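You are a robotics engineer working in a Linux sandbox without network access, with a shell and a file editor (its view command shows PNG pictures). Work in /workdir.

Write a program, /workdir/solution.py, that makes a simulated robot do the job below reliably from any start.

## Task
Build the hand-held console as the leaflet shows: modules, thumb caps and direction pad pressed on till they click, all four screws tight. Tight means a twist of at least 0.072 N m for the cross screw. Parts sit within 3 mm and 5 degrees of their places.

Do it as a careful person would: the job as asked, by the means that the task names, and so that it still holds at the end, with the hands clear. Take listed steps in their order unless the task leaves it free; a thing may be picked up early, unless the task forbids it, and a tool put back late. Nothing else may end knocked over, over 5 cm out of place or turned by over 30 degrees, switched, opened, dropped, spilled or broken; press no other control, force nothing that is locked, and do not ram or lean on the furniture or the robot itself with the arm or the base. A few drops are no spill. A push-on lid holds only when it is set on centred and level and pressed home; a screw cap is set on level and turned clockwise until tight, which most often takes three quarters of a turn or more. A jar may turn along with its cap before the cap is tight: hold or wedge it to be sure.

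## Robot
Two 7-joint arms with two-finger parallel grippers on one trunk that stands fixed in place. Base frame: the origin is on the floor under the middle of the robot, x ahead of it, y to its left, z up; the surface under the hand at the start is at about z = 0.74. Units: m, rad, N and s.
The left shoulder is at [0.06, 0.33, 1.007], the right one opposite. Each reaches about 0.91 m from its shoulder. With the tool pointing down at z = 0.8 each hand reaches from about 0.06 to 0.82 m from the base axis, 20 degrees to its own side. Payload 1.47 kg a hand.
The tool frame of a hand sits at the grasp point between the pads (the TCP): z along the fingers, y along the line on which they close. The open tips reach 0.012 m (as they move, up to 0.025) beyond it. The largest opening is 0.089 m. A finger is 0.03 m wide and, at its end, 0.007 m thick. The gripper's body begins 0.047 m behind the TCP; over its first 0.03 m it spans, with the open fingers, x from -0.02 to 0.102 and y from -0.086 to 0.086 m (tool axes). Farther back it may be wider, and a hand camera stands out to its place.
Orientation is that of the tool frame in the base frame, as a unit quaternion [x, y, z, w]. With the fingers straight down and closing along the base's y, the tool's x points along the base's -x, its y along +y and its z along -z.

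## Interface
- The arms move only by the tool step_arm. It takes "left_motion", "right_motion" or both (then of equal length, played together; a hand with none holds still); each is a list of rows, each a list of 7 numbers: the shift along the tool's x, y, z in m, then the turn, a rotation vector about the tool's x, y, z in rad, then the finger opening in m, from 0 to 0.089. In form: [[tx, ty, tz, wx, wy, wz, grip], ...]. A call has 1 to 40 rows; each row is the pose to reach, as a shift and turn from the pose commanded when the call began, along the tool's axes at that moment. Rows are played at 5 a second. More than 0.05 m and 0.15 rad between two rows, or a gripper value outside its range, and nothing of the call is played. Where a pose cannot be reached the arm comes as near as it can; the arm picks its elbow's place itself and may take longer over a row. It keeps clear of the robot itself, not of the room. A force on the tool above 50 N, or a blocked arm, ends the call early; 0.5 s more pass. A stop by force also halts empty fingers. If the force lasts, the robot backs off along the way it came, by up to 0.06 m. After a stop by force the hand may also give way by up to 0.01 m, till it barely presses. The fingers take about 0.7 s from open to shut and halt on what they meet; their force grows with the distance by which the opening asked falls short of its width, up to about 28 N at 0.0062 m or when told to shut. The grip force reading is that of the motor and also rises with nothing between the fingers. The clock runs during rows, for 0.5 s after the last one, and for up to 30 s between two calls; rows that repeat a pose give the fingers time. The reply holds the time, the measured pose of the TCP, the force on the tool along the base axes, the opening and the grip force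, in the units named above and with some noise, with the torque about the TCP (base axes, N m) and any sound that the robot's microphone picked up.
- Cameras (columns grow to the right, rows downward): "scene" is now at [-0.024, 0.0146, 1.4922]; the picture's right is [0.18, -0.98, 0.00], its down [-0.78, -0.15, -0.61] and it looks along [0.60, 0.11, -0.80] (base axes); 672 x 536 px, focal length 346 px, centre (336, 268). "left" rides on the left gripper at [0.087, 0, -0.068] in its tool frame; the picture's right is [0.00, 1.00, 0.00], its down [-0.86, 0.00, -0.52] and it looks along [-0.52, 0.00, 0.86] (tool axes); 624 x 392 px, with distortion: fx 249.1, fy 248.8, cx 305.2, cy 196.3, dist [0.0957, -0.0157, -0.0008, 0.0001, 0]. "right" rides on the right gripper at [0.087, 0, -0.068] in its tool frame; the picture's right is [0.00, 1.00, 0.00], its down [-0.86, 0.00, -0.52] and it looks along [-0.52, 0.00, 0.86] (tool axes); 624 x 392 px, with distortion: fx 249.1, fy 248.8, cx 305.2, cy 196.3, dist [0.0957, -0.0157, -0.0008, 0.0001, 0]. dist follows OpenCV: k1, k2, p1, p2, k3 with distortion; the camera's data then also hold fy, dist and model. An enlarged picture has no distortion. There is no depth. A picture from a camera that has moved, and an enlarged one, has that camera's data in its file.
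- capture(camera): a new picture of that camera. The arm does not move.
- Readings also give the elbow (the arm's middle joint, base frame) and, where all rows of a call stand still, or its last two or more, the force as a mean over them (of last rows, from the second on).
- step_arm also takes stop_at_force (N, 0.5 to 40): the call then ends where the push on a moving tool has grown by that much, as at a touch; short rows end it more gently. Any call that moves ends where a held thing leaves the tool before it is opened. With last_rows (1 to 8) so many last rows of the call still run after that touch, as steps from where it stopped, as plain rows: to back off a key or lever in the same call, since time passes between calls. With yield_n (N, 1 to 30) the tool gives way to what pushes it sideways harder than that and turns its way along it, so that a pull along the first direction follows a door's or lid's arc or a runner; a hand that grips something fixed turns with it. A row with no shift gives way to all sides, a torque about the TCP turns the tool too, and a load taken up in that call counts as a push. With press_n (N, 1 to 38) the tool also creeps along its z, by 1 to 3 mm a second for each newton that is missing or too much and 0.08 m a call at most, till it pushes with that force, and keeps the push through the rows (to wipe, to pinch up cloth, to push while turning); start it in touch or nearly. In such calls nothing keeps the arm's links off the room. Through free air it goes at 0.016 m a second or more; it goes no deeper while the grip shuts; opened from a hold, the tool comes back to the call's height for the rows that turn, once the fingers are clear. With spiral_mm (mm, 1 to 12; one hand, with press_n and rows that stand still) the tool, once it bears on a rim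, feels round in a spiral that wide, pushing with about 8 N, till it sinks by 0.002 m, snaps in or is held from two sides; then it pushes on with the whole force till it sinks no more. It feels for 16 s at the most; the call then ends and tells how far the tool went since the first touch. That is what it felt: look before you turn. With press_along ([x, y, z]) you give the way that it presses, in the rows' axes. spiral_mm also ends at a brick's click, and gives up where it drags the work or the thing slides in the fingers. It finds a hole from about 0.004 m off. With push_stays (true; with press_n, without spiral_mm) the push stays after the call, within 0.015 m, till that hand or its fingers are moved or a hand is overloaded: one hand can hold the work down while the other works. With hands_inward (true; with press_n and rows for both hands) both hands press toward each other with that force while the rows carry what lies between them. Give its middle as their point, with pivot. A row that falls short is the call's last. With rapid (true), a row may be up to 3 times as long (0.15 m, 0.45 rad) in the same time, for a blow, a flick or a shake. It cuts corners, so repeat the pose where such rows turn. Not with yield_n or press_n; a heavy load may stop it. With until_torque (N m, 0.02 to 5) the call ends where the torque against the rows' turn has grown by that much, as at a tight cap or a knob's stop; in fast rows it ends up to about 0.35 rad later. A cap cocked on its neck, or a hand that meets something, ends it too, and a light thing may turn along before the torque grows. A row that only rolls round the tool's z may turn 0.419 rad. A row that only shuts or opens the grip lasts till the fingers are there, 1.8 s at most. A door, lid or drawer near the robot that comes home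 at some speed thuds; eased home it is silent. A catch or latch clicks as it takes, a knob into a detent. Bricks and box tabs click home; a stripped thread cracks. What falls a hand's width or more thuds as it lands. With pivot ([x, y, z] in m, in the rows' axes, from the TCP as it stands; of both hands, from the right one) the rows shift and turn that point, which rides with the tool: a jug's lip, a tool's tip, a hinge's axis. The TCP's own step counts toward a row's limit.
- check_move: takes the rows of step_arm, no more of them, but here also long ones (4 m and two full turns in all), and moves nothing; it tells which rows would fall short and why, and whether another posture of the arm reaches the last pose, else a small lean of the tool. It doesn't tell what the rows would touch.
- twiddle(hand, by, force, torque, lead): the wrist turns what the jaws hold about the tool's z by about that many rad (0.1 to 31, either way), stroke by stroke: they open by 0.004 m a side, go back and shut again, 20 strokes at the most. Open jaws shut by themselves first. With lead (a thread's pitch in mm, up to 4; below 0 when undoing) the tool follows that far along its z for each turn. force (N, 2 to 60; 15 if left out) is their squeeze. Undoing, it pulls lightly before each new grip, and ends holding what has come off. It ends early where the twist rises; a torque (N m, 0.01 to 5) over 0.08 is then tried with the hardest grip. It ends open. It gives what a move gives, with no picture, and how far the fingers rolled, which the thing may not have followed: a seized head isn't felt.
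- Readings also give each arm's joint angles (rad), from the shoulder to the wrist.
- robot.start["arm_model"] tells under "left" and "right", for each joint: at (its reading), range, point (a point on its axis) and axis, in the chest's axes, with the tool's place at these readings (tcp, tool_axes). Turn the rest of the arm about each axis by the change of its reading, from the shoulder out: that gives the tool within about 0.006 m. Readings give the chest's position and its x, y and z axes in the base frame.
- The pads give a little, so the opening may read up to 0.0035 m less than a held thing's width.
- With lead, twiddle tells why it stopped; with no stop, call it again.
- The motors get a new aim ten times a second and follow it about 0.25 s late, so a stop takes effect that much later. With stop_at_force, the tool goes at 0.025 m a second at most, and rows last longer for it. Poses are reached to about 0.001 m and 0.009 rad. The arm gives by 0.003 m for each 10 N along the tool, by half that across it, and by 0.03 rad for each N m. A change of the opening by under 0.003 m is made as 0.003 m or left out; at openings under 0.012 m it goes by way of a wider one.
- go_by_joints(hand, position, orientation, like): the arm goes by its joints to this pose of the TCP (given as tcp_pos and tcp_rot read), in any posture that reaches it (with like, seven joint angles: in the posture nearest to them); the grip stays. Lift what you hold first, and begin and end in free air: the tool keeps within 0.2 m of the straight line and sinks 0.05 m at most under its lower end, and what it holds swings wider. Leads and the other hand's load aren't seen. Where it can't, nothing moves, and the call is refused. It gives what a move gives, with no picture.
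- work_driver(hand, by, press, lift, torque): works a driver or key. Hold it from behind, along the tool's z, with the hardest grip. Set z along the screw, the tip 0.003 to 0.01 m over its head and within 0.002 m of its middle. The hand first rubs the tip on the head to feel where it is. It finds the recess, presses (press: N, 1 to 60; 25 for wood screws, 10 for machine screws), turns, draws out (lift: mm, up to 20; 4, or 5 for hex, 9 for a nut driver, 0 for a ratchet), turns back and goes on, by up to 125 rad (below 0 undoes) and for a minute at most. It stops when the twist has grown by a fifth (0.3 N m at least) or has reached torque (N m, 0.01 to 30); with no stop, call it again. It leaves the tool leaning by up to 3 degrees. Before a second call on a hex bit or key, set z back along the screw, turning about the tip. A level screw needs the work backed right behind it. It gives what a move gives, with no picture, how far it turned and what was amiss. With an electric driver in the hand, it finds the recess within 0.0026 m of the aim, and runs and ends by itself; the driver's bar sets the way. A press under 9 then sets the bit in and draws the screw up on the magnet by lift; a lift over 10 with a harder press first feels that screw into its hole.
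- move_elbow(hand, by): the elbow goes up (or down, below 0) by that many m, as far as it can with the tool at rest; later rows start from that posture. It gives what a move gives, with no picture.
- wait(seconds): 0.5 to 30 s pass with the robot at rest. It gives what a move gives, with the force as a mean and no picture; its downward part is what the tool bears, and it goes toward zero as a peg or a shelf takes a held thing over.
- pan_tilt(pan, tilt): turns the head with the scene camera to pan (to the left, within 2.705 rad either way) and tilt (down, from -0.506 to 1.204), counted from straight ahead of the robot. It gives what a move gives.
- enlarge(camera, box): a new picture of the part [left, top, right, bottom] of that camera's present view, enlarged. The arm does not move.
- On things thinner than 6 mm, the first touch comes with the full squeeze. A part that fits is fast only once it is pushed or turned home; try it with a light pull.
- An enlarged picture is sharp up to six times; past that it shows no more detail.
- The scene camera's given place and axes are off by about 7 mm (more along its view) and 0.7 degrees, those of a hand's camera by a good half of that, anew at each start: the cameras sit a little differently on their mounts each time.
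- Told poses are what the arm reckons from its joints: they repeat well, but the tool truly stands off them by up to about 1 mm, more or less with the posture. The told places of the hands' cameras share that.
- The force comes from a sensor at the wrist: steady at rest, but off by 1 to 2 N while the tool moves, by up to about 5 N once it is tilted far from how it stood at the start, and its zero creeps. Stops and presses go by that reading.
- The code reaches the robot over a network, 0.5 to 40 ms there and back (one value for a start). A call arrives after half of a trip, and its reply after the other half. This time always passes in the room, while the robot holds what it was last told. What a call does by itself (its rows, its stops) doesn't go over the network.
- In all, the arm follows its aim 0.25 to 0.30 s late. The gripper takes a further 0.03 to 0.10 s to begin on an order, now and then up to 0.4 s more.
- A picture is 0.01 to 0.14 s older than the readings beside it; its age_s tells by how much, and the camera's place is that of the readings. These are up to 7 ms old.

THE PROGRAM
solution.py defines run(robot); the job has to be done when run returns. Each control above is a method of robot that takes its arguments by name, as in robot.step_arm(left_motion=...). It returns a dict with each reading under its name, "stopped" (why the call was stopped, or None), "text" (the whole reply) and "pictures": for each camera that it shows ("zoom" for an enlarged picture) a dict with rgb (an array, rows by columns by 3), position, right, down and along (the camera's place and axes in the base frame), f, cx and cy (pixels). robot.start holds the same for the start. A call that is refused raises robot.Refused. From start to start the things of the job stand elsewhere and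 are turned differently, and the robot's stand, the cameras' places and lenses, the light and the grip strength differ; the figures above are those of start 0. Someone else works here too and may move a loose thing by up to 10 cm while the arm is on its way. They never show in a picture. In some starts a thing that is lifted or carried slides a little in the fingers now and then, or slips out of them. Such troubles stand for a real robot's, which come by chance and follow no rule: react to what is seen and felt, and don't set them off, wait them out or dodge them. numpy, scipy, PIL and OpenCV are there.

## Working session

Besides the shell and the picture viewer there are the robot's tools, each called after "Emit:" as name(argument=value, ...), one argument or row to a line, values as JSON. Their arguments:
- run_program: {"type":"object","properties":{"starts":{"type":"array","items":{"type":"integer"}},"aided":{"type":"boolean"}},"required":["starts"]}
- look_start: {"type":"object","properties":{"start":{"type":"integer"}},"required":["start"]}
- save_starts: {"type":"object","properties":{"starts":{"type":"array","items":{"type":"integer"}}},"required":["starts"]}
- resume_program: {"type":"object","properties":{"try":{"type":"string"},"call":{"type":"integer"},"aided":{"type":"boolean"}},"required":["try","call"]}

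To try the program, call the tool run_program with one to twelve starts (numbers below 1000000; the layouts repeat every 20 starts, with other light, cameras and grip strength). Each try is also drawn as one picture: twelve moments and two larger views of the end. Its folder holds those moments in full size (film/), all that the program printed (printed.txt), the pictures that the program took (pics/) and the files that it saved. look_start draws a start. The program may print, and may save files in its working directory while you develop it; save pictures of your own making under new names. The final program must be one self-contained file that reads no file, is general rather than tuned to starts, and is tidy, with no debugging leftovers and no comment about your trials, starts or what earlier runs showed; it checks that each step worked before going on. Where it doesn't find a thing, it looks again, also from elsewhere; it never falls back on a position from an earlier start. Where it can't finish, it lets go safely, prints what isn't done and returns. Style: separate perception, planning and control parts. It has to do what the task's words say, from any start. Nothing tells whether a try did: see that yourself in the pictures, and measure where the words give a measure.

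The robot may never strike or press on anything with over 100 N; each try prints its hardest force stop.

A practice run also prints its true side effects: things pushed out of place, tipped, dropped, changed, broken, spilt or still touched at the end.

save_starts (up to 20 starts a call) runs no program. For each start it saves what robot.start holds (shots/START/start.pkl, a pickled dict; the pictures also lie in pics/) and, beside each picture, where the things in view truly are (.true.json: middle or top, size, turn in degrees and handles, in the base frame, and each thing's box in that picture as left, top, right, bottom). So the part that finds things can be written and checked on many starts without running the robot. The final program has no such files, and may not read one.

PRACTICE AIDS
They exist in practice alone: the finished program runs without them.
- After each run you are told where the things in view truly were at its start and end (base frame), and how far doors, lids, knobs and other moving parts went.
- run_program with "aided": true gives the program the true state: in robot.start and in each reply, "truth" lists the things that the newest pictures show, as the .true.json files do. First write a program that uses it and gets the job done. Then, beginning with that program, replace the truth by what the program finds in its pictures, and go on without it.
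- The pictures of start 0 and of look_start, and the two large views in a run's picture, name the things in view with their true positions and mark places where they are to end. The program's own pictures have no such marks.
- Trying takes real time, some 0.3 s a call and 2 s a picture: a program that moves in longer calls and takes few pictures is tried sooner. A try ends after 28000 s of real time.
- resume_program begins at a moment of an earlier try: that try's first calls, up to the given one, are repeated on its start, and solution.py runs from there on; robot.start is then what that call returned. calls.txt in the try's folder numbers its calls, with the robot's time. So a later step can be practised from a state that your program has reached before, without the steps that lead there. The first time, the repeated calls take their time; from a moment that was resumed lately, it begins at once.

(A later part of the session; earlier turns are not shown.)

```bash
cd /workdir && cat src/g_job.py | sed -n 1,520p
```

```text
# ======================================================================== the job: looking

class Lookout:
    """Moves the cameras to where they are needed, and keeps what they have shown."""

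    def __init__(self, robot, hands, room, console, planner):
        self.robot, self.hands, self.room, self.console, self.planner = robot, hands, room, console, planner
        self.head = Camera(robot, "scene", robot.start["pictures"]["scene"])
        self.survey, self.once_free = None, 0.0
        self.taken, self.refuted, self.landmarks, self.last_seen = [], [], [], {}

    def use(self, hand):
        for other in self.hands:
            if other is not hand:
                other.park()
        return hand

    def glance(self, pan=0.1):
        """The bench as the head camera shows it now."""
        self.robot.pan_tilt(pan=pan, tilt=0.88)
        mount = head_mount(self.landmarks)
        camera = View(self.robot.capture(camera="scene")["pictures"]["scene"], mount).camera
        area = np.array([(x, y, BENCH) for x in (0.2, 0.94) for y in (-0.5, 0.7)])
        return Survey([View(picture, mount) for picture in self.head.pictures(camera, area, 0.7 * MM, 8)], BENCH)

    def note_taken(self, shape, pose):
        self.taken.append((shape, pose))
        self.once_free = np.maximum(self.once_free, self.survey.room(without=self.taken))

    def look_over_bench(self, pan=0.1):
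        for hand in self.hands:
            hand.park()
        self.survey, self.taken = self.glance(pan), []
        self.room.survey, foot = self.survey, self.survey.leaflet()
        if foot is not None:
            self.room.foot, self.room.half_width = shift(-0.004 if len(self.landmarks) > 3 else -0.009) @ foot, 0.225

    def open_bench(self):
        """The cells of the survey that show the bench within reach, and neither the leaflet nor a shoulder."""
        survey = self.survey
        points = survey.plan.points
        allowed = (points[..., 0] < 0.9) & (points[..., 1] < 0.6) & (points[..., 1] > -0.47)
        allowed &= ~survey.covered_by(LEAFLET, shift(0.02) @ self.room.foot, 0.012)
        for hand in self.hands:
            sight = np.cross(hand.arm.shoulder - survey.plan.eye, unit(points - survey.plan.eye))
            allowed &= np.linalg.norm(sight, axis=2) > SHOULDER_RADIUS
        return allowed & survey.plan.valid & (points[..., 0] > survey.front_edge())

    def candidates(self, shape):
        survey, allowed = self.survey, self.open_bench()
        if self.console.pose is not None and shape is not BACK:
            allowed &= ~survey.covered_by(BACK, self.console.pose, 0)
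        for place in [place for kind, place in self.taken if kind is shape]:
            allowed &= ~survey.covered_by(shape, place, 8 * MM)
        rated = [(rating * 0.4 ** sum(kind is shape and apart(pose, place) < 0.015
                                      for kind, place in self.refuted), pose)
                 for rating, pose in survey.candidates(shape, allowed)]
        return [pose for _, pose in sorted(rated, key=lambda entry: -entry[0])]

    def as_surveyed(self, shape, pose):
        """Where the head camera shows a part that a hand's camera has found at this pose."""
        return track(shape, flat(*pose[:2, 3], BENCH, yaw_of(pose)), self.survey.views, 0.03).pose

    def hover_over(self, point, distance):
        """Brings a hand's camera over the point. Returns the hand, or None where none gets there."""
        way = self.planner.viewpoint(point, distance, self.hands)
        if np.isinf(way.cost):
            return None
        hand = self.use(way.hand)
        hand.rise()
        if hand.load is None:
            hand.opening = WIDE_OPEN
        hand.travel(way.goal)
        if hand.load is None and hand.width < WIDE_OPEN - 0.005:
            hand.set_fingers(WIDE_OPEN)
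        return hand

    def inspect(self, shape, guess, doubt):
        """Looks closely for the part, lying as it was laid out, near a guessed pose. Returns it, or else None."""
        guess = flat(*guess[:2, 3], BENCH, yaw_of(guess))
        hand = self.hover_over(guess[:3, 3], max(0.19, 1.9 * (shape.radius + doubt)))
        if hand is None:
            return None
        step = float(np.clip(shape.radius / 60, 0.35 * MM, 1.5 * MM))
        wide = hand.photograph(square_round(guess, shape.radius + doubt), step / 2, 2)
        rests = shape.rests if hand.calibrated else np.linspace(-0.008, 0.008, 4)
        rated = recognise(shape, wide, guess[:2, 3] - doubt, guess[:2, 3] + doubt, hand.bench + rests, step)
        poses = [result.pose for rating, result in rated if rating > 0.3 and not self.console.beneath(result.pose)]
        if not poses:
            return None
        rating, result = best_turn(shape, poses[0], hand.photograph(bounds(shape, poses[0], 0.004), most=3), wide, step)
        if not convincing(shape, rating):
            return None
        return Found(shape, result.pose, Clutter(wide, shape, result.pose, hand.bench))

    def look_round(self, shape, point, doubt):
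        """Looks from three sides for a part that may lie any way up near the point. Returns rated fits and pictures."""
        area = square_round(shift(*point), shape.radius + doubt + 0.004)
        hand = self.hover_over(point, max(0.19, 1.9 * (shape.radius + doubt)))
        if hand is None:
            return [], []
        tool, looks = hand.pose, [hand.photograph(area, most=2)]
        for side in (-1, 1):
            asides = [shift(x, side * y)
                      for x, y in ((-0.03, 0.055), (0.03, 0.055), (0, 0.03), (side * 0.04, 0), (0, 0))]
            hand.travel(self.planner.first_within_reach(hand, [tool @ aside for aside in asides]))
            looks.append(hand.photograph(area, most=2))
        layers = [(hand.bench, 0.045)]
        if shape is SCREW and doubt > 0.02:
            layers = [(hand.bench, 2 * MM)]
            if self.console.beneath(shift(*point), doubt):
                layers.append((hand.bench + PLATE - 5 * MM, 6 * MM))
        return recognise_tumbled(shape, looks, point[:2] - doubt, point[:2] + doubt, layers, self.console.admits,
                                 self.console.blockers()), looks[0]

    def inspect_tumbled(self, shape, point, wide):
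        """Looks closely at a point where the `wide` pictures seem to show the part."""
        body = SCREW if shape is LYING_SCREW else shape
        rated, views = self.look_round(body, point, 0.4 * body.radius)
        if not (rated and convincing(shape, rated[0][0])):
            return self.inspect_rolled(shape, shift(*point), 0.008)
        pose = rated[0][1].pose
        if isinstance(shape, Lying):
            pose = spun(pose @ body.own, -UP) @ inverse(shape.own)
        if tilt_of(pose) < (0.2 if shape is LYING_SCREW else TILTED):
            pose = levelled(pose)
        return Found(shape, pose, None if self.console.beneath(pose) else Clutter(wide + views, shape, pose, BENCH))

    def inspect_rolled(self, shape, place, doubt):
        """A screw or screwdriver that falls on the bench mostly comes to lie as before, and is best recognised so."""
        rolls = isinstance(shape, Lying) and not self.console.beneath(place, -doubt)
        return self.inspect(shape, place, doubt) if rolls else None

    def inspect_fallen(self, shape, place, doubt):
        """Looks closely for a part that has fallen about there. Returns None where it is not there."""
        found = self.inspect_rolled(shape, place, doubt)
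        if found is not None:
            return found
        body = SCREW if shape is LYING_SCREW else shape
        point = np.r_[place[:2, 3], BENCH + (0.025 if self.console.beneath(place, 0.02) else 0.008)]
        rated, wide = self.look_round(body, point, doubt)
        points = []
        for point in [apply(result.pose, body.middle) for rating, result in rated if rating > 0.33]:
            if len(points) < 2 and all(np.linalg.norm(point - other) > body.radius for other in points):
                points.append(point)
        return next(filter(None, (self.inspect_tumbled(shape, point, wide) for point in points)), None)

    def sight_shell(self, shell, guess):
        """Looks closely for the console by the shell on its top. Tells whether it is about there."""
        hand = self.hover_over(guess[:3, 3], 0.26)
        if hand is None:
            return False
        views = hand.photograph_beyond(bounds(shell, guess, 0.025), 0.3 * MM)
        result = track(shell, guess, views, 0.025, self.console.blockers(but=shell))
        if result.quality > 0.5:
            self.console.correct(shell, result.pose)
        return result.quality > 0.5

    def find_console(self):
        """Looks for the console at its last place, and else from afar round that. A fallen part may hide it."""
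        shell = self.console.top_shell()
        before = levelled(self.console.pose_of(shell))
        if not self.sight_shell(shell, before):
            self.look_over_bench()
            guesses = search(shell, self.survey.views, before[:2, 3] - 0.13, before[:2, 3] + 0.13, before[2, 3],
                             2.5 * MM, yaw_of(before) + np.arange(-1.5, 1.5, 0.02), 2)
            any(self.sight_shell(shell, guess) for _, guess in guesses)

    def places_behind_console(self):
        """Places along the strip of bench that the console hides from the head camera."""
        if not self.console.fitted:
            return []
        rim = [(x, y, 0) for x in (-0.13, -0.065, 0, 0.065, 0.13) for y in (-0.08, 0.08)]
        rim += [(x, y, 0) for x in (-0.145, 0.145) for y in (-0.03, 0.03)]
        sight = unit((self.console.pose[:3, 3] - self.survey.plan.eye) * [1, 1, 0])
        return [shift(*point) for point in apply(self.console.pose, rim)
                if self.console.beneath(shift(*point - 0.05 * sight), 0.012)]

    def find_behind_console(self, shape):
        return next(filter(None, (self.inspect(shape, place, 0.04) for place in self.places_behind_console())), None)

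    def find_fallen(self, shape):
        """Looks for a part that may lie any way up: at what is new on the bench, in the console and behind it."""
        room, unseen = self.once_free * self.open_bench(), self.places_behind_console()
        if self.console.fitted:
            for shell in (BACK, self.console.top_shell()):
                room *= ~self.survey.covered_by(shell, self.console.pose_of(shell), 3 * MM)
            unseen = [self.console.pose @ shift(x) for x in (0, -0.078, 0.078)] + unseen
        if shape in self.last_seen:
            unseen.sort(key=lambda place: apart(place, self.last_seen[shape]))
        places = [(place, 0.018) for place in self.survey.newcomers(shape, room)[:5]]
        places += [(place, 0.05) for place in unseen]
        return next(filter(None, (self.inspect_fallen(shape, *place) for place in places)), None)

    def find_on_bench(self, shape):
        """Looks over the bench, with the head turned several ways, until a close look confirms the part."""
        for pan in (-0.15, 0.35, 0.1):
            for guess in self.candidates(shape)[:3]:
                found = self.inspect(shape, guess, 0.045 if shape is BACK else 0.028)
                if found is not None:
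                    view = self.survey.views[0]
                    if shape.radius > 0.012:
                        self.landmarks.append((view.told, apply(inverse(view.camera), guess[:3, 3]), found.pose[:3, 3]))
                    return found
                self.refuted.append((shape, guess))
            self.look_over_bench(pan)
        return None

    def find(self, shape):
        """Finds a loose part, wherever it is and however it lies."""
        def at_last_place(look, doubt):
            return lambda _: None if place is None else look(shape, place, doubt)

        def afresh(_):
            if place is not None or (shape is LYING_SCREW and any(kind is not shape for kind, _ in self.taken)):
                self.look_over_bench()
        place = self.last_seen.get(shape)
        if place is None or self.console.leaves_be(shape, place):
            searches = [at_last_place(self.inspect, 0.03), afresh, self.find_on_bench, self.find_behind_console,
                        at_last_place(self.inspect_fallen, 0.045), self.find_fallen]
        else:
            searches = [at_last_place(self.inspect_fallen, 0.045), afresh, self.find_fallen, self.find_on_bench]
        found = next(filter(None, (look_for(shape) for look_for in searches)), None)
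        if found is None:
            raise Setback(f"no {shape.name} is to be seen")
        self.last_seen.pop(shape, None)
        return found

    def calibrate(self, hand, pose):
        """Finds how the hand's camera sits, by looking at the back shell from many sides. Returns the shell's pose."""
        self.use(hand).set_fingers(WIDE_OPEN)
        poses = self.planner.calibration_poses(hand, pose)
        if len(poses) < 3:
            raise Setback("the back shell cannot be seen from enough sides")
        sightings = []
        for tool in poses:
            try:
                hand.travel(tool)
            except Setback:
                continue
            views = hand.photograph(bounds(BACK, pose, 0.008), 0.2 * MM, 3)
            doubt = 0.014 if len(sightings) < 3 else 0.005
            result = track(BACK, pose, views, doubt, rises=np.arange(0.001 - doubt, doubt, 0.004))
            result = fit(BACK, result.pose, views, [0.005] * 3 + [0.02] * 3, np.array([1.5, 1, 0.6, 0.4]) * MM)
            if result.quality > 0.7:
                sightings.append((views[0].told, hand.mount, result))
                hand.mount, pose, misses = camera_mount(sightings)
        if len(sightings) < min(5, len(poses)) or np.median(misses) > 1.2 * MM:
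            hand.mount = np.eye(4)
            raise Setback("the looks at the back shell do not agree")
        hand.bench, hand.calibrated = pose[2, 3], True
        return pose

    def sight_loose(self, hand, shape, pose):
        """Measures a part that lies within a few millimetres of the pose. Returns its pose and the pictures."""
        views = hand.photograph(bounds(shape, pose, 0.008), most=2)
        blockers = self.console.blockers()
        if tilt_of(pose) > TILTED:
            result = settle_fit(shape, pose, views, min(0.003, shape.radius / 7), 0.06, blockers)
        else:
            result = track(shape, levelled(pose), views, 0.006, blockers)
        if result.quality < 0.5:
            raise Setback(f"the {shape.name} is no longer where it was")
        return result.pose, views

    def sight_again(self, hand, shape, pose, earlier):
        """Sharpens a part's pose by a second look from another place."""
        views = hand.photograph(bounds(shape, pose, 0.003), most=2)
        blockers = self.console.blockers()
        pose = settle_fit(shape, pose, earlier + views, 1 * MM, 0.02, blockers).pose
        if settle_fit(shape, pose, views, 0.6 * MM, blockers=blockers).quality < 0.4:
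            raise Setback(f"the {shape.name} is no longer where it was")
        return pose

    def sight_load(self, hand, sure=True):
        """Measures how the part sits between the fingers. Unless it has to be `sure`, a poor look is let pass."""
        load = hand.load
        views = hand.photograph(bounds(load.shape, hand.pose @ load.hold, 0.005), most=3)
        result = held_fit(load.shape, load.hold, hand.pose, views)
        if result.quality >= 0.45:
            load.hold = inverse(hand.pose) @ result.pose
        elif sure:
            raise Setback(f"the {load.shape.name} does not sit in the fingers as it should")

    def sight_offered(self, hand, giver, driver, from_behind, sure):
        """Measures where the screwdriver is that the other hand holds out at about this pose.

        Unless it has to be `sure`, a poor look is let pass.
        """
        views = hand.photograph(bounds(LYING_DRIVER, driver @ inverse(LYING_DRIVER.own), 0.005), most=3)
        for view in views:
            view.covers.append((gripper_solids(giver.width), giver.pose))
        if from_behind:
            result = blade_fit(driver, views, 6 * MM, swinging=False)
        else:
            result = fit(DRIVER, driver, views, [0.003] * 3 + [0.005, 0.005, 1e-4], np.geomspace(5 * MM, 0.6 * MM, 6))
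        if result.quality < 0.45 and sure:
            raise Setback("the screwdriver is not where the other hand holds it out")
        return driver if result.quality < 0.45 else result.pose

    def photograph_seat(self, hand, step):
        seat = self.console.pose @ step.seat
        reach = max(0.05, step.shape.radius + 0.015)
        points = bounds(step.guide, self.console.pose_of(step.guide), 0.003)
        return hand.photograph_beyond(seat[:3, 3] + np.clip(points - seat[:3, 3], -reach, reach))

    def sight_console(self, guide, views, doubt):
        """Corrects the console's pose by one of its parts."""
        before, blockers = self.console.pose_of(guide), self.console.blockers(but=guide)
        if doubt > 1.5 * MM:
            first = track(guide, levelled(before), views, doubt, blockers)
            result = max(first, settle_fit(guide, first.pose, views, 2.5 * MM, blockers=blockers),
                         key=lambda r: r.quality)
        else:
            result = settle_fit(guide, before, views, doubt, 0.004, blockers)
        if result.quality < 0.45:
            raise Setback("the console is no longer where it was")
        self.console.correct(guide, result.pose)

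    def sight_seated(self, hand, step, enough=0.5):
        """Looks from two places whether the part is in its seat. Returns its pose, or else None."""
        console, body = self.console, step.shape.body
        tool, views = hand.pose, []
        hand.opening = WIDE_OPEN
        for backs in ((0,), (0.07, 0.04, 0.02, -0.03)):
            hand.travel(self.planner.first_within_reach(hand, [shift(z=0.015) @ tool @ shift(-back) for back in backs]))
            views += hand.photograph(bounds(body, console.pose @ step.seat, 0.03), most=2)
        if body is not FRONT:
            blockers = console.blockers(but=step.guide) + [(body.solids, console.pose @ step.seat)]
            guide = track(step.guide, levelled(console.pose_of(step.guide)), views, 0.008, blockers)
            if guide.quality < 0.45:
                return None
            console.correct(step.guide, guide.pose)
        result = seated_fit(body, console.pose @ step.seat, views, console.blockers(), step.slack)
        miss = untwist(inverse(console.pose @ step.seat) @ result.pose)
        most_tilt = 0.2 if body is SCREW else 0.04 if step.snug else 0.07
        level = miss[2] < step.slack + 1 * MM and np.linalg.norm(miss[3:5]) < most_tilt
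        return result.pose if result.quality > enough and level and np.linalg.norm(miss[:2]) < 2.8 * MM else None

    def recheck_seat(self, step):
        """Looks whether a part last seen near its seat has ended in it. Returns the hand that looked, and the pose."""
        seat, place = self.console.pose @ step.seat, self.last_seen.get(step.shape)
        if place is None or apart(place, seat) > 0.04:
            return None, None
        hand = self.hover_over(seat[:3, 3], max(0.17, 1.7 * step.shape.radius))
        return hand, None if hand is None else self.sight_seated(hand, step)

    def check_fitted(self, step):
        """Makes sure that a fitted part is still in its seat, even if another one has fallen on it."""
        hand = self.hover_over((self.console.pose @ step.seat)[:3, 3], 1.7 * step.shape.radius)
        if hand is not None and self.sight_seated(hand, step, 0.35) is None:
            raise Undone(step)

    def sight_blade(self, hand, doubt=6 * MM):
        """Measures how the screwdriver that is held from behind sits in the hand."""
        own = hand.load.hold @ LYING_DRIVER.own
        views = hand.photograph(square_round(hand.pose @ own @ shift(z=DRIVER_TIP), 0.025), 0.1 * MM)
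        fits = (blade_fit(hand.pose @ own, views, reach, swinging=True) for reach in (doubt, 16 * MM))
        result = next((result for result in fits if result.quality >= 0.5), None)
        if result is None:
            raise Setback("the screwdriver does not sit in the fingers as it should")
        hand.load.hold = inverse(hand.pose) @ result.pose @ inverse(LYING_DRIVER.own)


# ======================================================================== the job: handling

class Handler:
    """Takes things up, lays them down and passes the screwdriver from hand to hand."""

    def __init__(self, planner, lookout):
        self.planner, self.lookout = planner, lookout

    def pick(self, shape, way):
        """Takes the part, after a last look from the side of the fingers and from just above it."""
        hand, grip, lookout = way.hand, way.grip, self.lookout
        lookout.last_seen[shape] = way.start
        lookout.use(hand).rise()
        hand.opening = grip.opening
        reach = apply(way.start @ grip.tool, finger_points(grip.opening))[:, 2].min()
        lift = shift(z=max(0.0, apply(way.start, shape.walls)[:, 2].max() - reach) + 0.012)
        hand.travel(self.planner.first_within_reach(
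            hand, [lift @ way.start @ grip.tool @ shift(-back, 0, -0.02) for back in (0.05, 0.025, 0)]))
        if abs(hand.width - grip.opening) > 3 * MM:
            hand.set_fingers(grip.opening)
        pose, views = lookout.sight_loose(hand, shape, way.start)
        hand.travel(lift @ pose @ grip.tool)
        pose = lookout.sight_again(hand, shape, pose, views)
        grasp = pose @ grip.tool
        self.planner.failed_grasps.append(grasp)
        hand.settle(grasp @ shift(z=-lift[2, 3] / abs(grasp[2, 2])), tolerance=0.4 * MM)
        touches = not hand.glide(shift(z=1.5 * MM * grip.bearing) @ grasp, 1.5 * MM, stop_at_force=3.5)
        if hand.pose[2, 3] - grasp[2, 3] > grip.leeway and touches:
            raise Setback(f"the fingers met something beside the {shape.name}")
        if shape is LYING_SCREW and not isinstance(grip, OddGrip) and (touches or hand.feel_down(4 * MM)):
            pose, touches = shift(z=hand.lowest_point() - pose[2, 3]) @ pose, True
        if grip.bearing:
            hand.feel_down(3.5 * MM, 1.5, 0.4 * MM)
            pose = shift(z=hand.lowest_point() - grip.tips - pose[2, 3]) @ pose
        elif touches:
            hand.lift(1 * MM)
        else:
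            hand.settle(grasp, tolerance=0.7 * MM)
        hand.close_on(grip.width)
        if not -grip.shortfall < hand.width - grip.width < 2.5 * MM:
            raise Setback(f"the fingers did not close on the {shape.name}")
        hold, width = inverse(hand.pose) @ pose, hand.width
        hold[1, 3] = inverse(grip.tool)[1, 3]
        if not hand.lift(0.006, 2 * MM, stop_at_force=8):
            raise Setback(f"the {shape.name} does not come away")
        self.planner.failed_grasps.pop()
        hand.load = Load(shape, hold, width, grip, pose)
        lookout.note_taken(shape, pose)
        hand.check_load()
        hand.rise()

    def put_down(self, hand, pose):
        """Sets the held part on the bench."""
        load = hand.load
        pose = flat(*pose[:2, 3], hand.bench, yaw_of(pose)) @ load.grip.rest
        self.lookout.use(hand).travel(hand.raised(pose @ inverse(load.hold)))
        self.lookout.sight_load(hand, sure=False)
        hand.travel(shift(z=0.02) @ pose @ inverse(load.hold))
        hand.feel_down(0.028, pace=1 * MM)
        self.lookout.last_seen[load.shape] = hand.pose @ load.hold
        hand.let_go(load.grip.opening)
        hand.withdraw()

    def relay(self, shape, way):
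        self.pick(shape, way)
        self.put_down(way.hand, way.goal)

    def lay_aside(self, hand):
        """Lays the held part where the bench was bare before and still is, as far as the arm lets that be seen."""
        survey = self.lookout.glance()
        survey.bare &= self.lookout.survey.bare
        self.put_down(hand, self.planner.aside(hand, survey))

    def pass_over(self, giver, taker, driver, tool, width):
        """Passes the screwdriver, which the giver holds at the pose `driver`, to a hand that takes it at `tool`."""
        taker.opening = width + 0.028
        taker.travel(driver @ tool @ shift(z=-0.1))
        taker.set_fingers(taker.opening)
        try:
            for back, sure in ((0.1, False), (0.06, True)):
                taker.glide(driver @ tool @ shift(z=-back), 0.01)
                driver = self.lookout.sight_offered(taker, giver, driver, tool is FROM_BEHIND, sure)
            if not taker.glide(driver @ tool, 0.005, stop_at_force=4):
                raise Setback("the hand met something as it reached for the screwdriver")
            taker.set_fingers(0)
            if abs(taker.width - width) > 4 * MM:
                raise Setback("the fingers did not close on the screwdriver")
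        except Setback:
            taker.let_go(width + 0.028)
            taker.back_off(0.09, 0.01)
            raise
        hold = inverse(taker.pose) @ driver @ inverse(LYING_DRIVER.own)
        load = Load(LYING_DRIVER, hold, taker.width, giver.load.grip, giver.load.source)
        giver.let_go(giver.width + 0.025)
        giver.back_off(0.08, 0.01)
        taker.load = load
        giver.park()


class Fitter:
    """Brings parts to their seats in the console."""

    NUDGES = [(0, 0), (0, 0), (0.9, 0), (-0.9, 0), (0, 0.7), (0, -0.7)]
    MOST_RELAYS = 4

    def __init__(self, console, planner, lookout, handler):
        self.console, self.planner, self.lookout, self.handler = console, planner, lookout, handler
        self.snaps_before, self.tried = {}, set()

    def snaps(self):
        return sum(hand.snaps for hand in self.planner.hands)

    def clicked(self, step):
        return bool(step.forces) and self.snaps() > self.snaps_before[step]

    def fetch(self, step):
        """Takes up the step's part so that it can be fitted, by way of a place on the bench if need be."""
        for last in [False] * self.MOST_RELAYS + [True]:
            found = self.lookout.find(step.shape)
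            way = self.planner.to_seat(step, found)
            if way.cost > 4 and not last:
                self.lookout.look_over_bench()
                relay = self.planner.to_relay(step, found, self.lookout.survey)
                if relay.cost + 1 < way.cost:
                    self.handler.relay(step.shape, relay)
                    continue
            if np.isinf(way.cost):
                self.lookout.refuted.append((step.shape, found.pose))
                raise Setback(f"no hand can bring the {step.shape.name} to its place")
            self.handler.pick(step.shape, way)
            return way

    def offer(self, hand, step, seat):
        """Brings the held part close over its seat, measuring both on the way. Returns the tool's pose at the seat."""
        def target():
            return self.console.pose @ seat @ inverse(hand.load.hold)
        lookout = self.lookout
        asides = {FRONT: [(0, 0.1), (0, -0.1), (0, 0.06), (0, -0.06)],
                  LYING_SCREW: [(-0.025, 0, -0.09), (-0.015, 0, -0.06), (0, 0, -0.03)]
                  }.get(step.shape, [(-0.06, 0), (-0.04, 0), (-0.02, 0)])
        hand.travel(self.planner.first_within_reach(
            hand, [shift(z=step.entry + 0.03) @ target() @ shift(*aside) for aside in asides + [(0, 0)]]))
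        lookout.sight_load(hand)
        views = lookout.photograph_seat(hand, step)
        lookout.sight_console(step.guide, views, 0.006)
        width, planned = hand.load.grip.width, self.console.pose @ seat @ hand.load.grip.tool
        if self.planner.cramp(target(), width) > max(1.8, self.planner.cramp(planned, width) + 1):
            raise Setback(f"the {step.shape.name} has slid in the fingers")
        hand.travel(shift(z=step.entry + (0.008 if step.shape is LYING_SCREW else 0.005)) @ target())
        lookout.sight_load(hand)
        lookout.sight_console(step.guide, views + lookout.photograph_seat(hand, step), 0.8 * MM)
        if step.shape is LYING_SCREW:
            self.gauge_screw(hand, step)
        return target()
```

```bash
cd /workdir && cat src/g_job.py | sed -n 520,880p
```

```text
        return target()

    def gauge_screw(self, hand, step):
        """Touches the front shell with the held screw, which tells how far from the camera the screw is."""
        inward = -unit(self.console.pose[:3, :2] @ step.seat[:2, 3])
        hand.glide(shift(*7 * MM * inward) @ hand.aim)
        hand.rest()
        if not hand.feel_down(0.013, 1.5, 0.5 * MM):
            raise Setback("the screw does not meet the front shell")
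        hand.rest()
        tip = apply(hand.load.hold @ LYING_SCREW.own, (0, 0, SCREW_TIP))
        sight = tip - CAMERA[:3, 3]
        error = apply(inverse(self.console.pose) @ hand.pose, tip)[2] - PLATE
        hand.load.hold = shift(*-sight * error / (hand.pose[2, :3] @ sight)) @ hand.load.hold
        hand.lift(0.004)
        self.lookout.sight_load(hand)

    def lower(self, hand, step, target):
        """Lowers the held part until it rests, and pushes one that has to click. Tells whether it went in.

        The push shoves a snug part back against the finger tips, so its height is then told by theirs.
        """
        def short():
            home = self.console.pose @ step.seat @ hand.load.grip.tool if step.snug else target
            return hand.pose[2, 3] - home[2, 3]
        free, is_screw = hand.rest(), step.shape is LYING_SCREW
        leading = apply(LYING_SCREW.own, [(0, 0, SCREW_TIP)]) if is_screw else corners_of(step.shape)[::2] * 0.7
        hand.settle(shift(z=step.entry + 0.0025) @ target, apply(hand.load.hold, leading))
        for attempt in range(3):
            before = short()
            if step.snug and attempt:
                hand.feel_in()
            else:
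                gently = {"force": 1.5, "pace": 0.4 * MM} if is_screw else {}
                hand.feel_down(before + (-0.003 if step.shape is FRONT else 0.0015), **gently)
                if step.snug:
                    hand.press(step.forces[:1])
            hand.rest()
            if self.clicked(step):
                return True
            if short() < step.slack or (before - short() < 0.4 * MM and not step.snug):
                break
        if short() >= (step.entry - 1 * MM if step.snug else step.slack) and not hand.tug(free):
            return False
        return not step.forces or hand.press(step.forces) or not step.snug

    def press_home(self, hand, step, pose):
        """Presses on the part's top with the shut fingers. Tells whether that ends at the height it should."""
        yaw = yaw_of(pose) + wrap(yaw_of(hand.pose) - yaw_of(pose), np.pi) if step.snug else yaw_of(hand.pose)
        tool = flat(*apply(pose, step.crown), yaw) @ DOWN @ shift(z=-finger_reach(0))
        hand.set_fingers(0)
        hand.travel(shift(z=0.012) @ tool)
        hand.feel_down(0.02, pace=1 * MM)
        hand.press((10, 18) if self.clicked(step) else (10, 18, 26, 34))
        miss = hand.lowest_point() - apply(self.console.pose @ step.seat, step.crown)[2]
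        hand.withdraw()
        return abs(miss) < 2 * MM

    def bring(self, step):
        """Fetches the part and leaves it in its seat. Returns the hand and the part's pose."""
        way = self.fetch(step)
        hand, seat = way.hand, inverse(self.console.pose) @ way.goal
        self.snaps_before[step] = self.snaps()
        self.tried.add(step)
        across = (seat @ way.grip.tool)[:3, 1]
        nudges = [shift(*(x * np.cross(UP, across) + y * across) * MM) for x, y in self.NUDGES]
        if not any(self.lower(hand, step, self.offer(hand, step, nudge @ seat)) for nudge in nudges):
            hand.arm.barred.append(hand.pose)
            raise Setback(f"the {step.shape.name} does not go into its place")
        pose = self.lookout.last_seen[step.shape] = hand.pose @ hand.load.hold
        hand.let_go(way.grip.width + RELEASE)
        hand.withdraw()
        return hand, pose

    def install(self, step):
        """Fits the step's part. One that an earlier try has left in its seat stays there, unless it would not click.

        A part that caught on the board in an earlier try may have drawn that out of the console.
        """
        if step in self.tried and step.guide is BOARD:
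            self.lookout.check_fitted(BOARD_STEP)
        hand, pose = self.lookout.recheck_seat(step) if step in self.snaps_before else (None, None)
        fast = hand is not None and self.clicked(step)
        if pose is None:
            hand, pose = (hand, self.console.pose @ step.seat) if fast else self.bring(step)
        if step.forces and not self.clicked(step):
            self.press_home(hand, step, pose)
            if not self.clicked(step):
                del self.snaps_before[step]
                raise Setback(f"the {step.shape.name} does not click home")
        sits = self.lookout.sight_seated(hand, step) is not None
        if not sits and not (step.forces and self.press_home(hand, step, self.console.pose @ step.seat)):
            if fast:
                del self.snaps_before[step]
            raise Setback(f"the {step.shape.name} does not sit in its place")
        self.console.fitted.append((step.shape.body, step.seat))
        self.lookout.last_seen.pop(step.shape)


class Fastener:
    """Works with the screwdriver. One hand takes it by the neck, the other takes it over from behind and drives."""

    def __init__(self, hands, console, planner, lookout, handler):
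        self.hands, self.console, self.planner, self.lookout, self.handler = hands, console, planner, lookout, handler
        self.home = self.beside = self.driving = None
        self.begun = set()

    def holder(self):
        return next((hand for hand in self.hands if hand.load is not None and hand.load.shape is LYING_DRIVER), None)

    def pick_up(self, hands, home):
        """Takes the screwdriver from the bench with one of the hands, so that it can be laid at its `home`."""
        planner, grips = self.planner, LOOSE_GRIPS[LYING_DRIVER]
        for last in (False, False, True):
            found = self.lookout.find(LYING_DRIVER)
            self.home = found.pose if self.home is None else self.home
            way = planner.choose(found, [(0, self.home if home else levelled(found.pose))], BY_THE_NECK,
                                 planner.bench_cost, hands)
            if way.cost < 9 or last:
                break
            self.lookout.look_over_bench()
            relay = planner.choose(found, planner.bench_goals(LYING_DRIVER, found.pose, self.lookout.survey), grips,
                                   planner.bench_cost)
            if not relay.cost + 3 < way.cost:
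                break
            self.handler.relay(LYING_DRIVER, relay)
        if np.isinf(way.cost):
            raise Setback("no hand reaches the screwdriver")
        self.handler.pick(LYING_DRIVER, way)
        way.hand.set_fingers(0)

    def take_from_behind(self):
        """Returns the hand that drives, with the screwdriver in it."""
        if self.holder() is None:
            self.driving = self.planner.driving_hand()
            self.pick_up([hand for hand in self.hands if hand is not self.driving], home=False)
        giver = self.holder()
        if giver is not self.driving:
            self.lookout.use(giver)
            self.lookout.sight_load(giver)
            self.beside = inverse(spun(giver.load.hold @ LYING_DRIVER.own, UP))
            giver.travel(self.planner.meeting(giver, self.driving, self.beside) @ self.beside)
            self.lookout.sight_load(giver)
            driver = spun(giver.pose @ giver.load.hold @ LYING_DRIVER.own, giver.pose[:3, 2])
            self.handler.pass_over(giver, self.driving, driver, FROM_BEHIND, HANDLE_WIDTH)
        return self.lookout.use(self.driving)

    def hover(self, hand, step, x, y, height):
        """Brings the tip over a point of the console, measuring both on the way."""
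        def target(rise):
            point = apply(self.console.pose, (x, y, height + rise))
            way = self.planner.upright(hand, point, tip_of(hand.load))
            if np.isinf(way.cost):
                raise Setback("the screwdriver does not reach the screw")
            return way.goal
        for rise, doubt, play in ((0.014, 0.008, 6 * MM), (0.002, 0.003, 0)):
            hand.travel(target(rise))
            self.lookout.sight_console(FRONT, self.lookout.photograph_seat(hand, step), doubt)
            self.lookout.sight_blade(hand, play)
        hand.settle(target(0), [tip_of(hand.load)], 0.5 * MM)

    def feel_plate(self, hand, step):
        """Touches the front shell beside the screw. Returns the height of the tip at the touch."""
        self.hover(hand, step, step.seat[0, 3] * 0.87, step.seat[1, 3], PLATE + 0.018)
        hand.rest()
        if not hand.feel_down(0.03, 2):
            raise Setback("the screwdriver's tip does not meet the front shell")
        touch = apply(hand.pose, tip_of(hand.load))
        error = apply(inverse(self.console.pose), touch)[2] - PLATE
        hand.load.hold = shift(z=error) @ hand.load.hold
        hand.lift(0.017)
        return touch[2] - error

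    def tighten(self, step):
        """Drives a screw until it bears the proof torque. The tip in a seated screw is level with the shell's face.

        Where it seems not to be, the screwdriver may have slid in the fingers, so its length is felt anew.
        """
        def height(tool):
            return apply(tool, tip_of(hand.load))[2] - plate
        hand = self.take_from_behind()
        plate = self.feel_plate(hand, step)
        self.hover(hand, step, *step.seat[:2, 3], PLATE + 0.014)
        hand.rest()
        on_head = hand.feel_down(height(hand.pose) + 1.5 * MM, 2)
        beside = height(hand.pose) < 2.5 * MM and step not in self.begun
        hand.lift(0.006)
        if not on_head:
            raise Undone(step)
        if beside:
            raise Setback("the screwdriver's tip misses the screw")
        self.begun.add(step)
        tight, driven = hand.drive(tip_of(hand.load), plate), hand.pose
        hand.roll(tip_of(hand.load), -0.1, back=3 * MM)
        hand.lift(0.025)
        if tight and height(driven) > 2.6 * MM:
            plate = self.feel_plate(hand, step)
        if not (tight and height(driven) <= 2.6 * MM):
            raise Setback("the screw is not driven home")

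    def held_from_behind(self):
        return self.holder() is not None and self.holder() is self.driving and self.beside is not None

    def take_by_the_neck(self):
        """Passes the screwdriver back from the hand that drives to the other one."""
        giver, taker = self.driving, next(hand for hand in self.hands if hand is not self.driving)
        self.lookout.use(giver).travel(self.planner.meeting(taker, giver, self.beside) @ FROM_BEHIND)
        self.lookout.sight_blade(giver)
        driver = spun(giver.pose @ giver.load.hold @ LYING_DRIVER.own, giver.pose[:3, 0])
        self.handler.pass_over(giver, taker, driver, self.beside, giver.load.grip.width)
        own = taker.load.hold @ LYING_DRIVER.own
        wanted = inverse(taker.load.grip.tool) @ LYING_DRIVER.own
        taker.load.hold = spun(own, wanted[:3, 0]) @ inverse(LYING_DRIVER.own)

    def put_back(self):
        """Lays the screwdriver where it was found, by way of a place on the bench if the holding hand cannot."""
        if self.held_from_behind():
            self.take_by_the_neck()
        self.beside, hand = None, self.holder()
        if hand is not None:
            tool = self.home @ inverse(hand.load.hold)
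            if np.isinf(self.planner.tool_cost(hand, tool, hand.load.grip)):
                self.handler.lay_aside(hand)
        if self.holder() is None:
            self.pick_up(self.hands, home=True)
        self.handler.put_down(self.holder(), self.home)
        found = self.lookout.find(LYING_DRIVER)
        if apart(found.pose, self.home) > 0.025 or abs(wrap(yaw_of(found.pose) - yaw_of(self.home))) > 0.3:
            raise Setback("the screwdriver does not lie in its place")


# ======================================================================== the job: the order of work

class Workshop:
    """Builds the console step by step, and takes stock and tries again after a setback."""

    TRIES = 12

    def __init__(self, robot):
        self.robot = robot
        room = Room()
        self.hands = [Hand(robot, side, room) for side in ("left", "right")]
        self.console = Console()
        self.planner = Planner(self.hands, room, self.console)
        self.lookout = Lookout(robot, self.hands, room, self.console, self.planner)
        self.handler = Handler(self.planner, self.lookout)
        self.fitter = Fitter(self.console, self.planner, self.lookout, self.handler)
        self.fastener = Fastener(self.hands, self.console, self.planner, self.lookout, self.handler)

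    def set_up(self):
        """Learns how the cameras sit, and lays the back shell where both hands can work on it."""
        lookout, (left, right) = self.lookout, self.hands
        self.console.pose, self.console.fitted = None, []
        if lookout.survey is None:
            lookout.look_over_bench()
        found = lookout.find(BACK)
        if not left.calibrated:
            found.pose = lookout.calibrate(left, found.pose)
        seen_at = lookout.as_surveyed(BACK, found.pose)
        spot = work_spot(lookout.survey, seen_at, [hand.arm.shoulder for hand in self.hands])
        if not np.allclose(spot, levelled(seen_at)):
            spot = flat(*(spot[:3, 3] + found.pose[:3, 3] - seen_at[:3, 3]),
                        yaw_of(found.pose) + wrap(yaw_of(spot) - yaw_of(seen_at)))
            way = self.planner.choose(found, [(0, spot)], LOOSE_GRIPS[BACK], self.planner.bench_cost, [left])
            if np.isfinite(way.cost):
                self.handler.relay(BACK, way)
                found = lookout.find(BACK)
        self.console.pose = lookout.calibrate(right, found.pose)
        self.console.fitted = [(BACK, np.eye(4))]
        lookout.look_over_bench()

    def fitting(self, steps):
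        return [(f"fit the {step.shape.name}", self.fitter.install, [step]) for step in steps]

    def driver_back(self):
        return "put the screwdriver back", self.fastener.put_back, []

    def tasks(self):
        """What is to be done, in the leaflet's order: each a name, an action and its arguments."""
        return ([("lay out the back shell", self.set_up, [])] + self.fitting(INNER_STEPS + SCREW_STEPS)
                + [("tighten a screw", self.fastener.tighten, [step]) for step in SCREW_STEPS]
                + [self.driver_back()] + self.fitting(OUTER_STEPS))

    def clear_hands(self):
        """Opens fingers that hold nothing to be kept, and lifts both hands."""
        for hand in self.hands:
            if not hand.parked:
                if hand.load is None:
                    hand.set_fingers(max(hand.opening, hand.width + 8 * MM))
                    hand.withdraw()
                hand.rise()

    def take_stock(self):
        """Lays a held part aside, and makes sure where the console stands."""
        self.clear_hands()
        for hand in self.hands:
            if hand.load is not None and hand.load.shape is not LYING_DRIVER:
                self.handler.lay_aside(hand)
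        if self.console.pose is not None:
            self.lookout.find_console()

    def persist(self, action, arguments):
        """Tells whether the action succeeded within a few tries.

        A picture that shows too little can make a fit break down with a ValueError; that is a setback like any other.
        """
        for hand in self.hands:
            hand.arm.barred.clear()
        for attempt in range(self.TRIES):
            try:
                if attempt:
                    self.take_stock()
                action(*arguments)
                return True
            except (Setback, self.robot.Refused, ValueError) as trouble:
                print(f"setback: {trouble}")
                if isinstance(trouble, Slip):
                    self.lookout.last_seen[trouble.shape] = trouble.pose
        return False

    def work_through(self, tasks):
        """Does the tasks in turn, fitting anew a part that has left its seat. Returns those that are not done."""
        for _ in range(self.TRIES):
            try:
                while tasks and self.persist(*tasks[0][1:]):
                    tasks = tasks[1:]
                break
            except Undone as undone:
                print(f"setback: {undone}")
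                self.console.remove(undone.step)
                self.lookout.last_seen[undone.step.shape] = self.console.pose @ undone.step.seat
                tasks = self.fitting([undone.step]) + tasks
                if self.fastener.holder() is not None:
                    tasks.insert(0, self.driver_back())
        return tasks

    def stand_down(self):
        """Lays down whatever is still held and takes the hands clear."""
        if self.fastener.holder() is not None:
            self.persist(self.fastener.put_back, [])
        for hand in self.hands:
            if hand.load is not None and not self.fastener.held_from_behind():
                self.persist(self.handler.lay_aside, [hand])
        self.persist(self.clear_hands, [])
        for hand in self.hands:
            self.persist(hand.park, [])


def run(robot):
    shop = Workshop(robot)
    left_over = shop.work_through(shop.tasks())
    shop.stand_down()
    print("Not done: " + "; ".join(name for name, _, _ in left_over) if left_over else "The console is built.")
```

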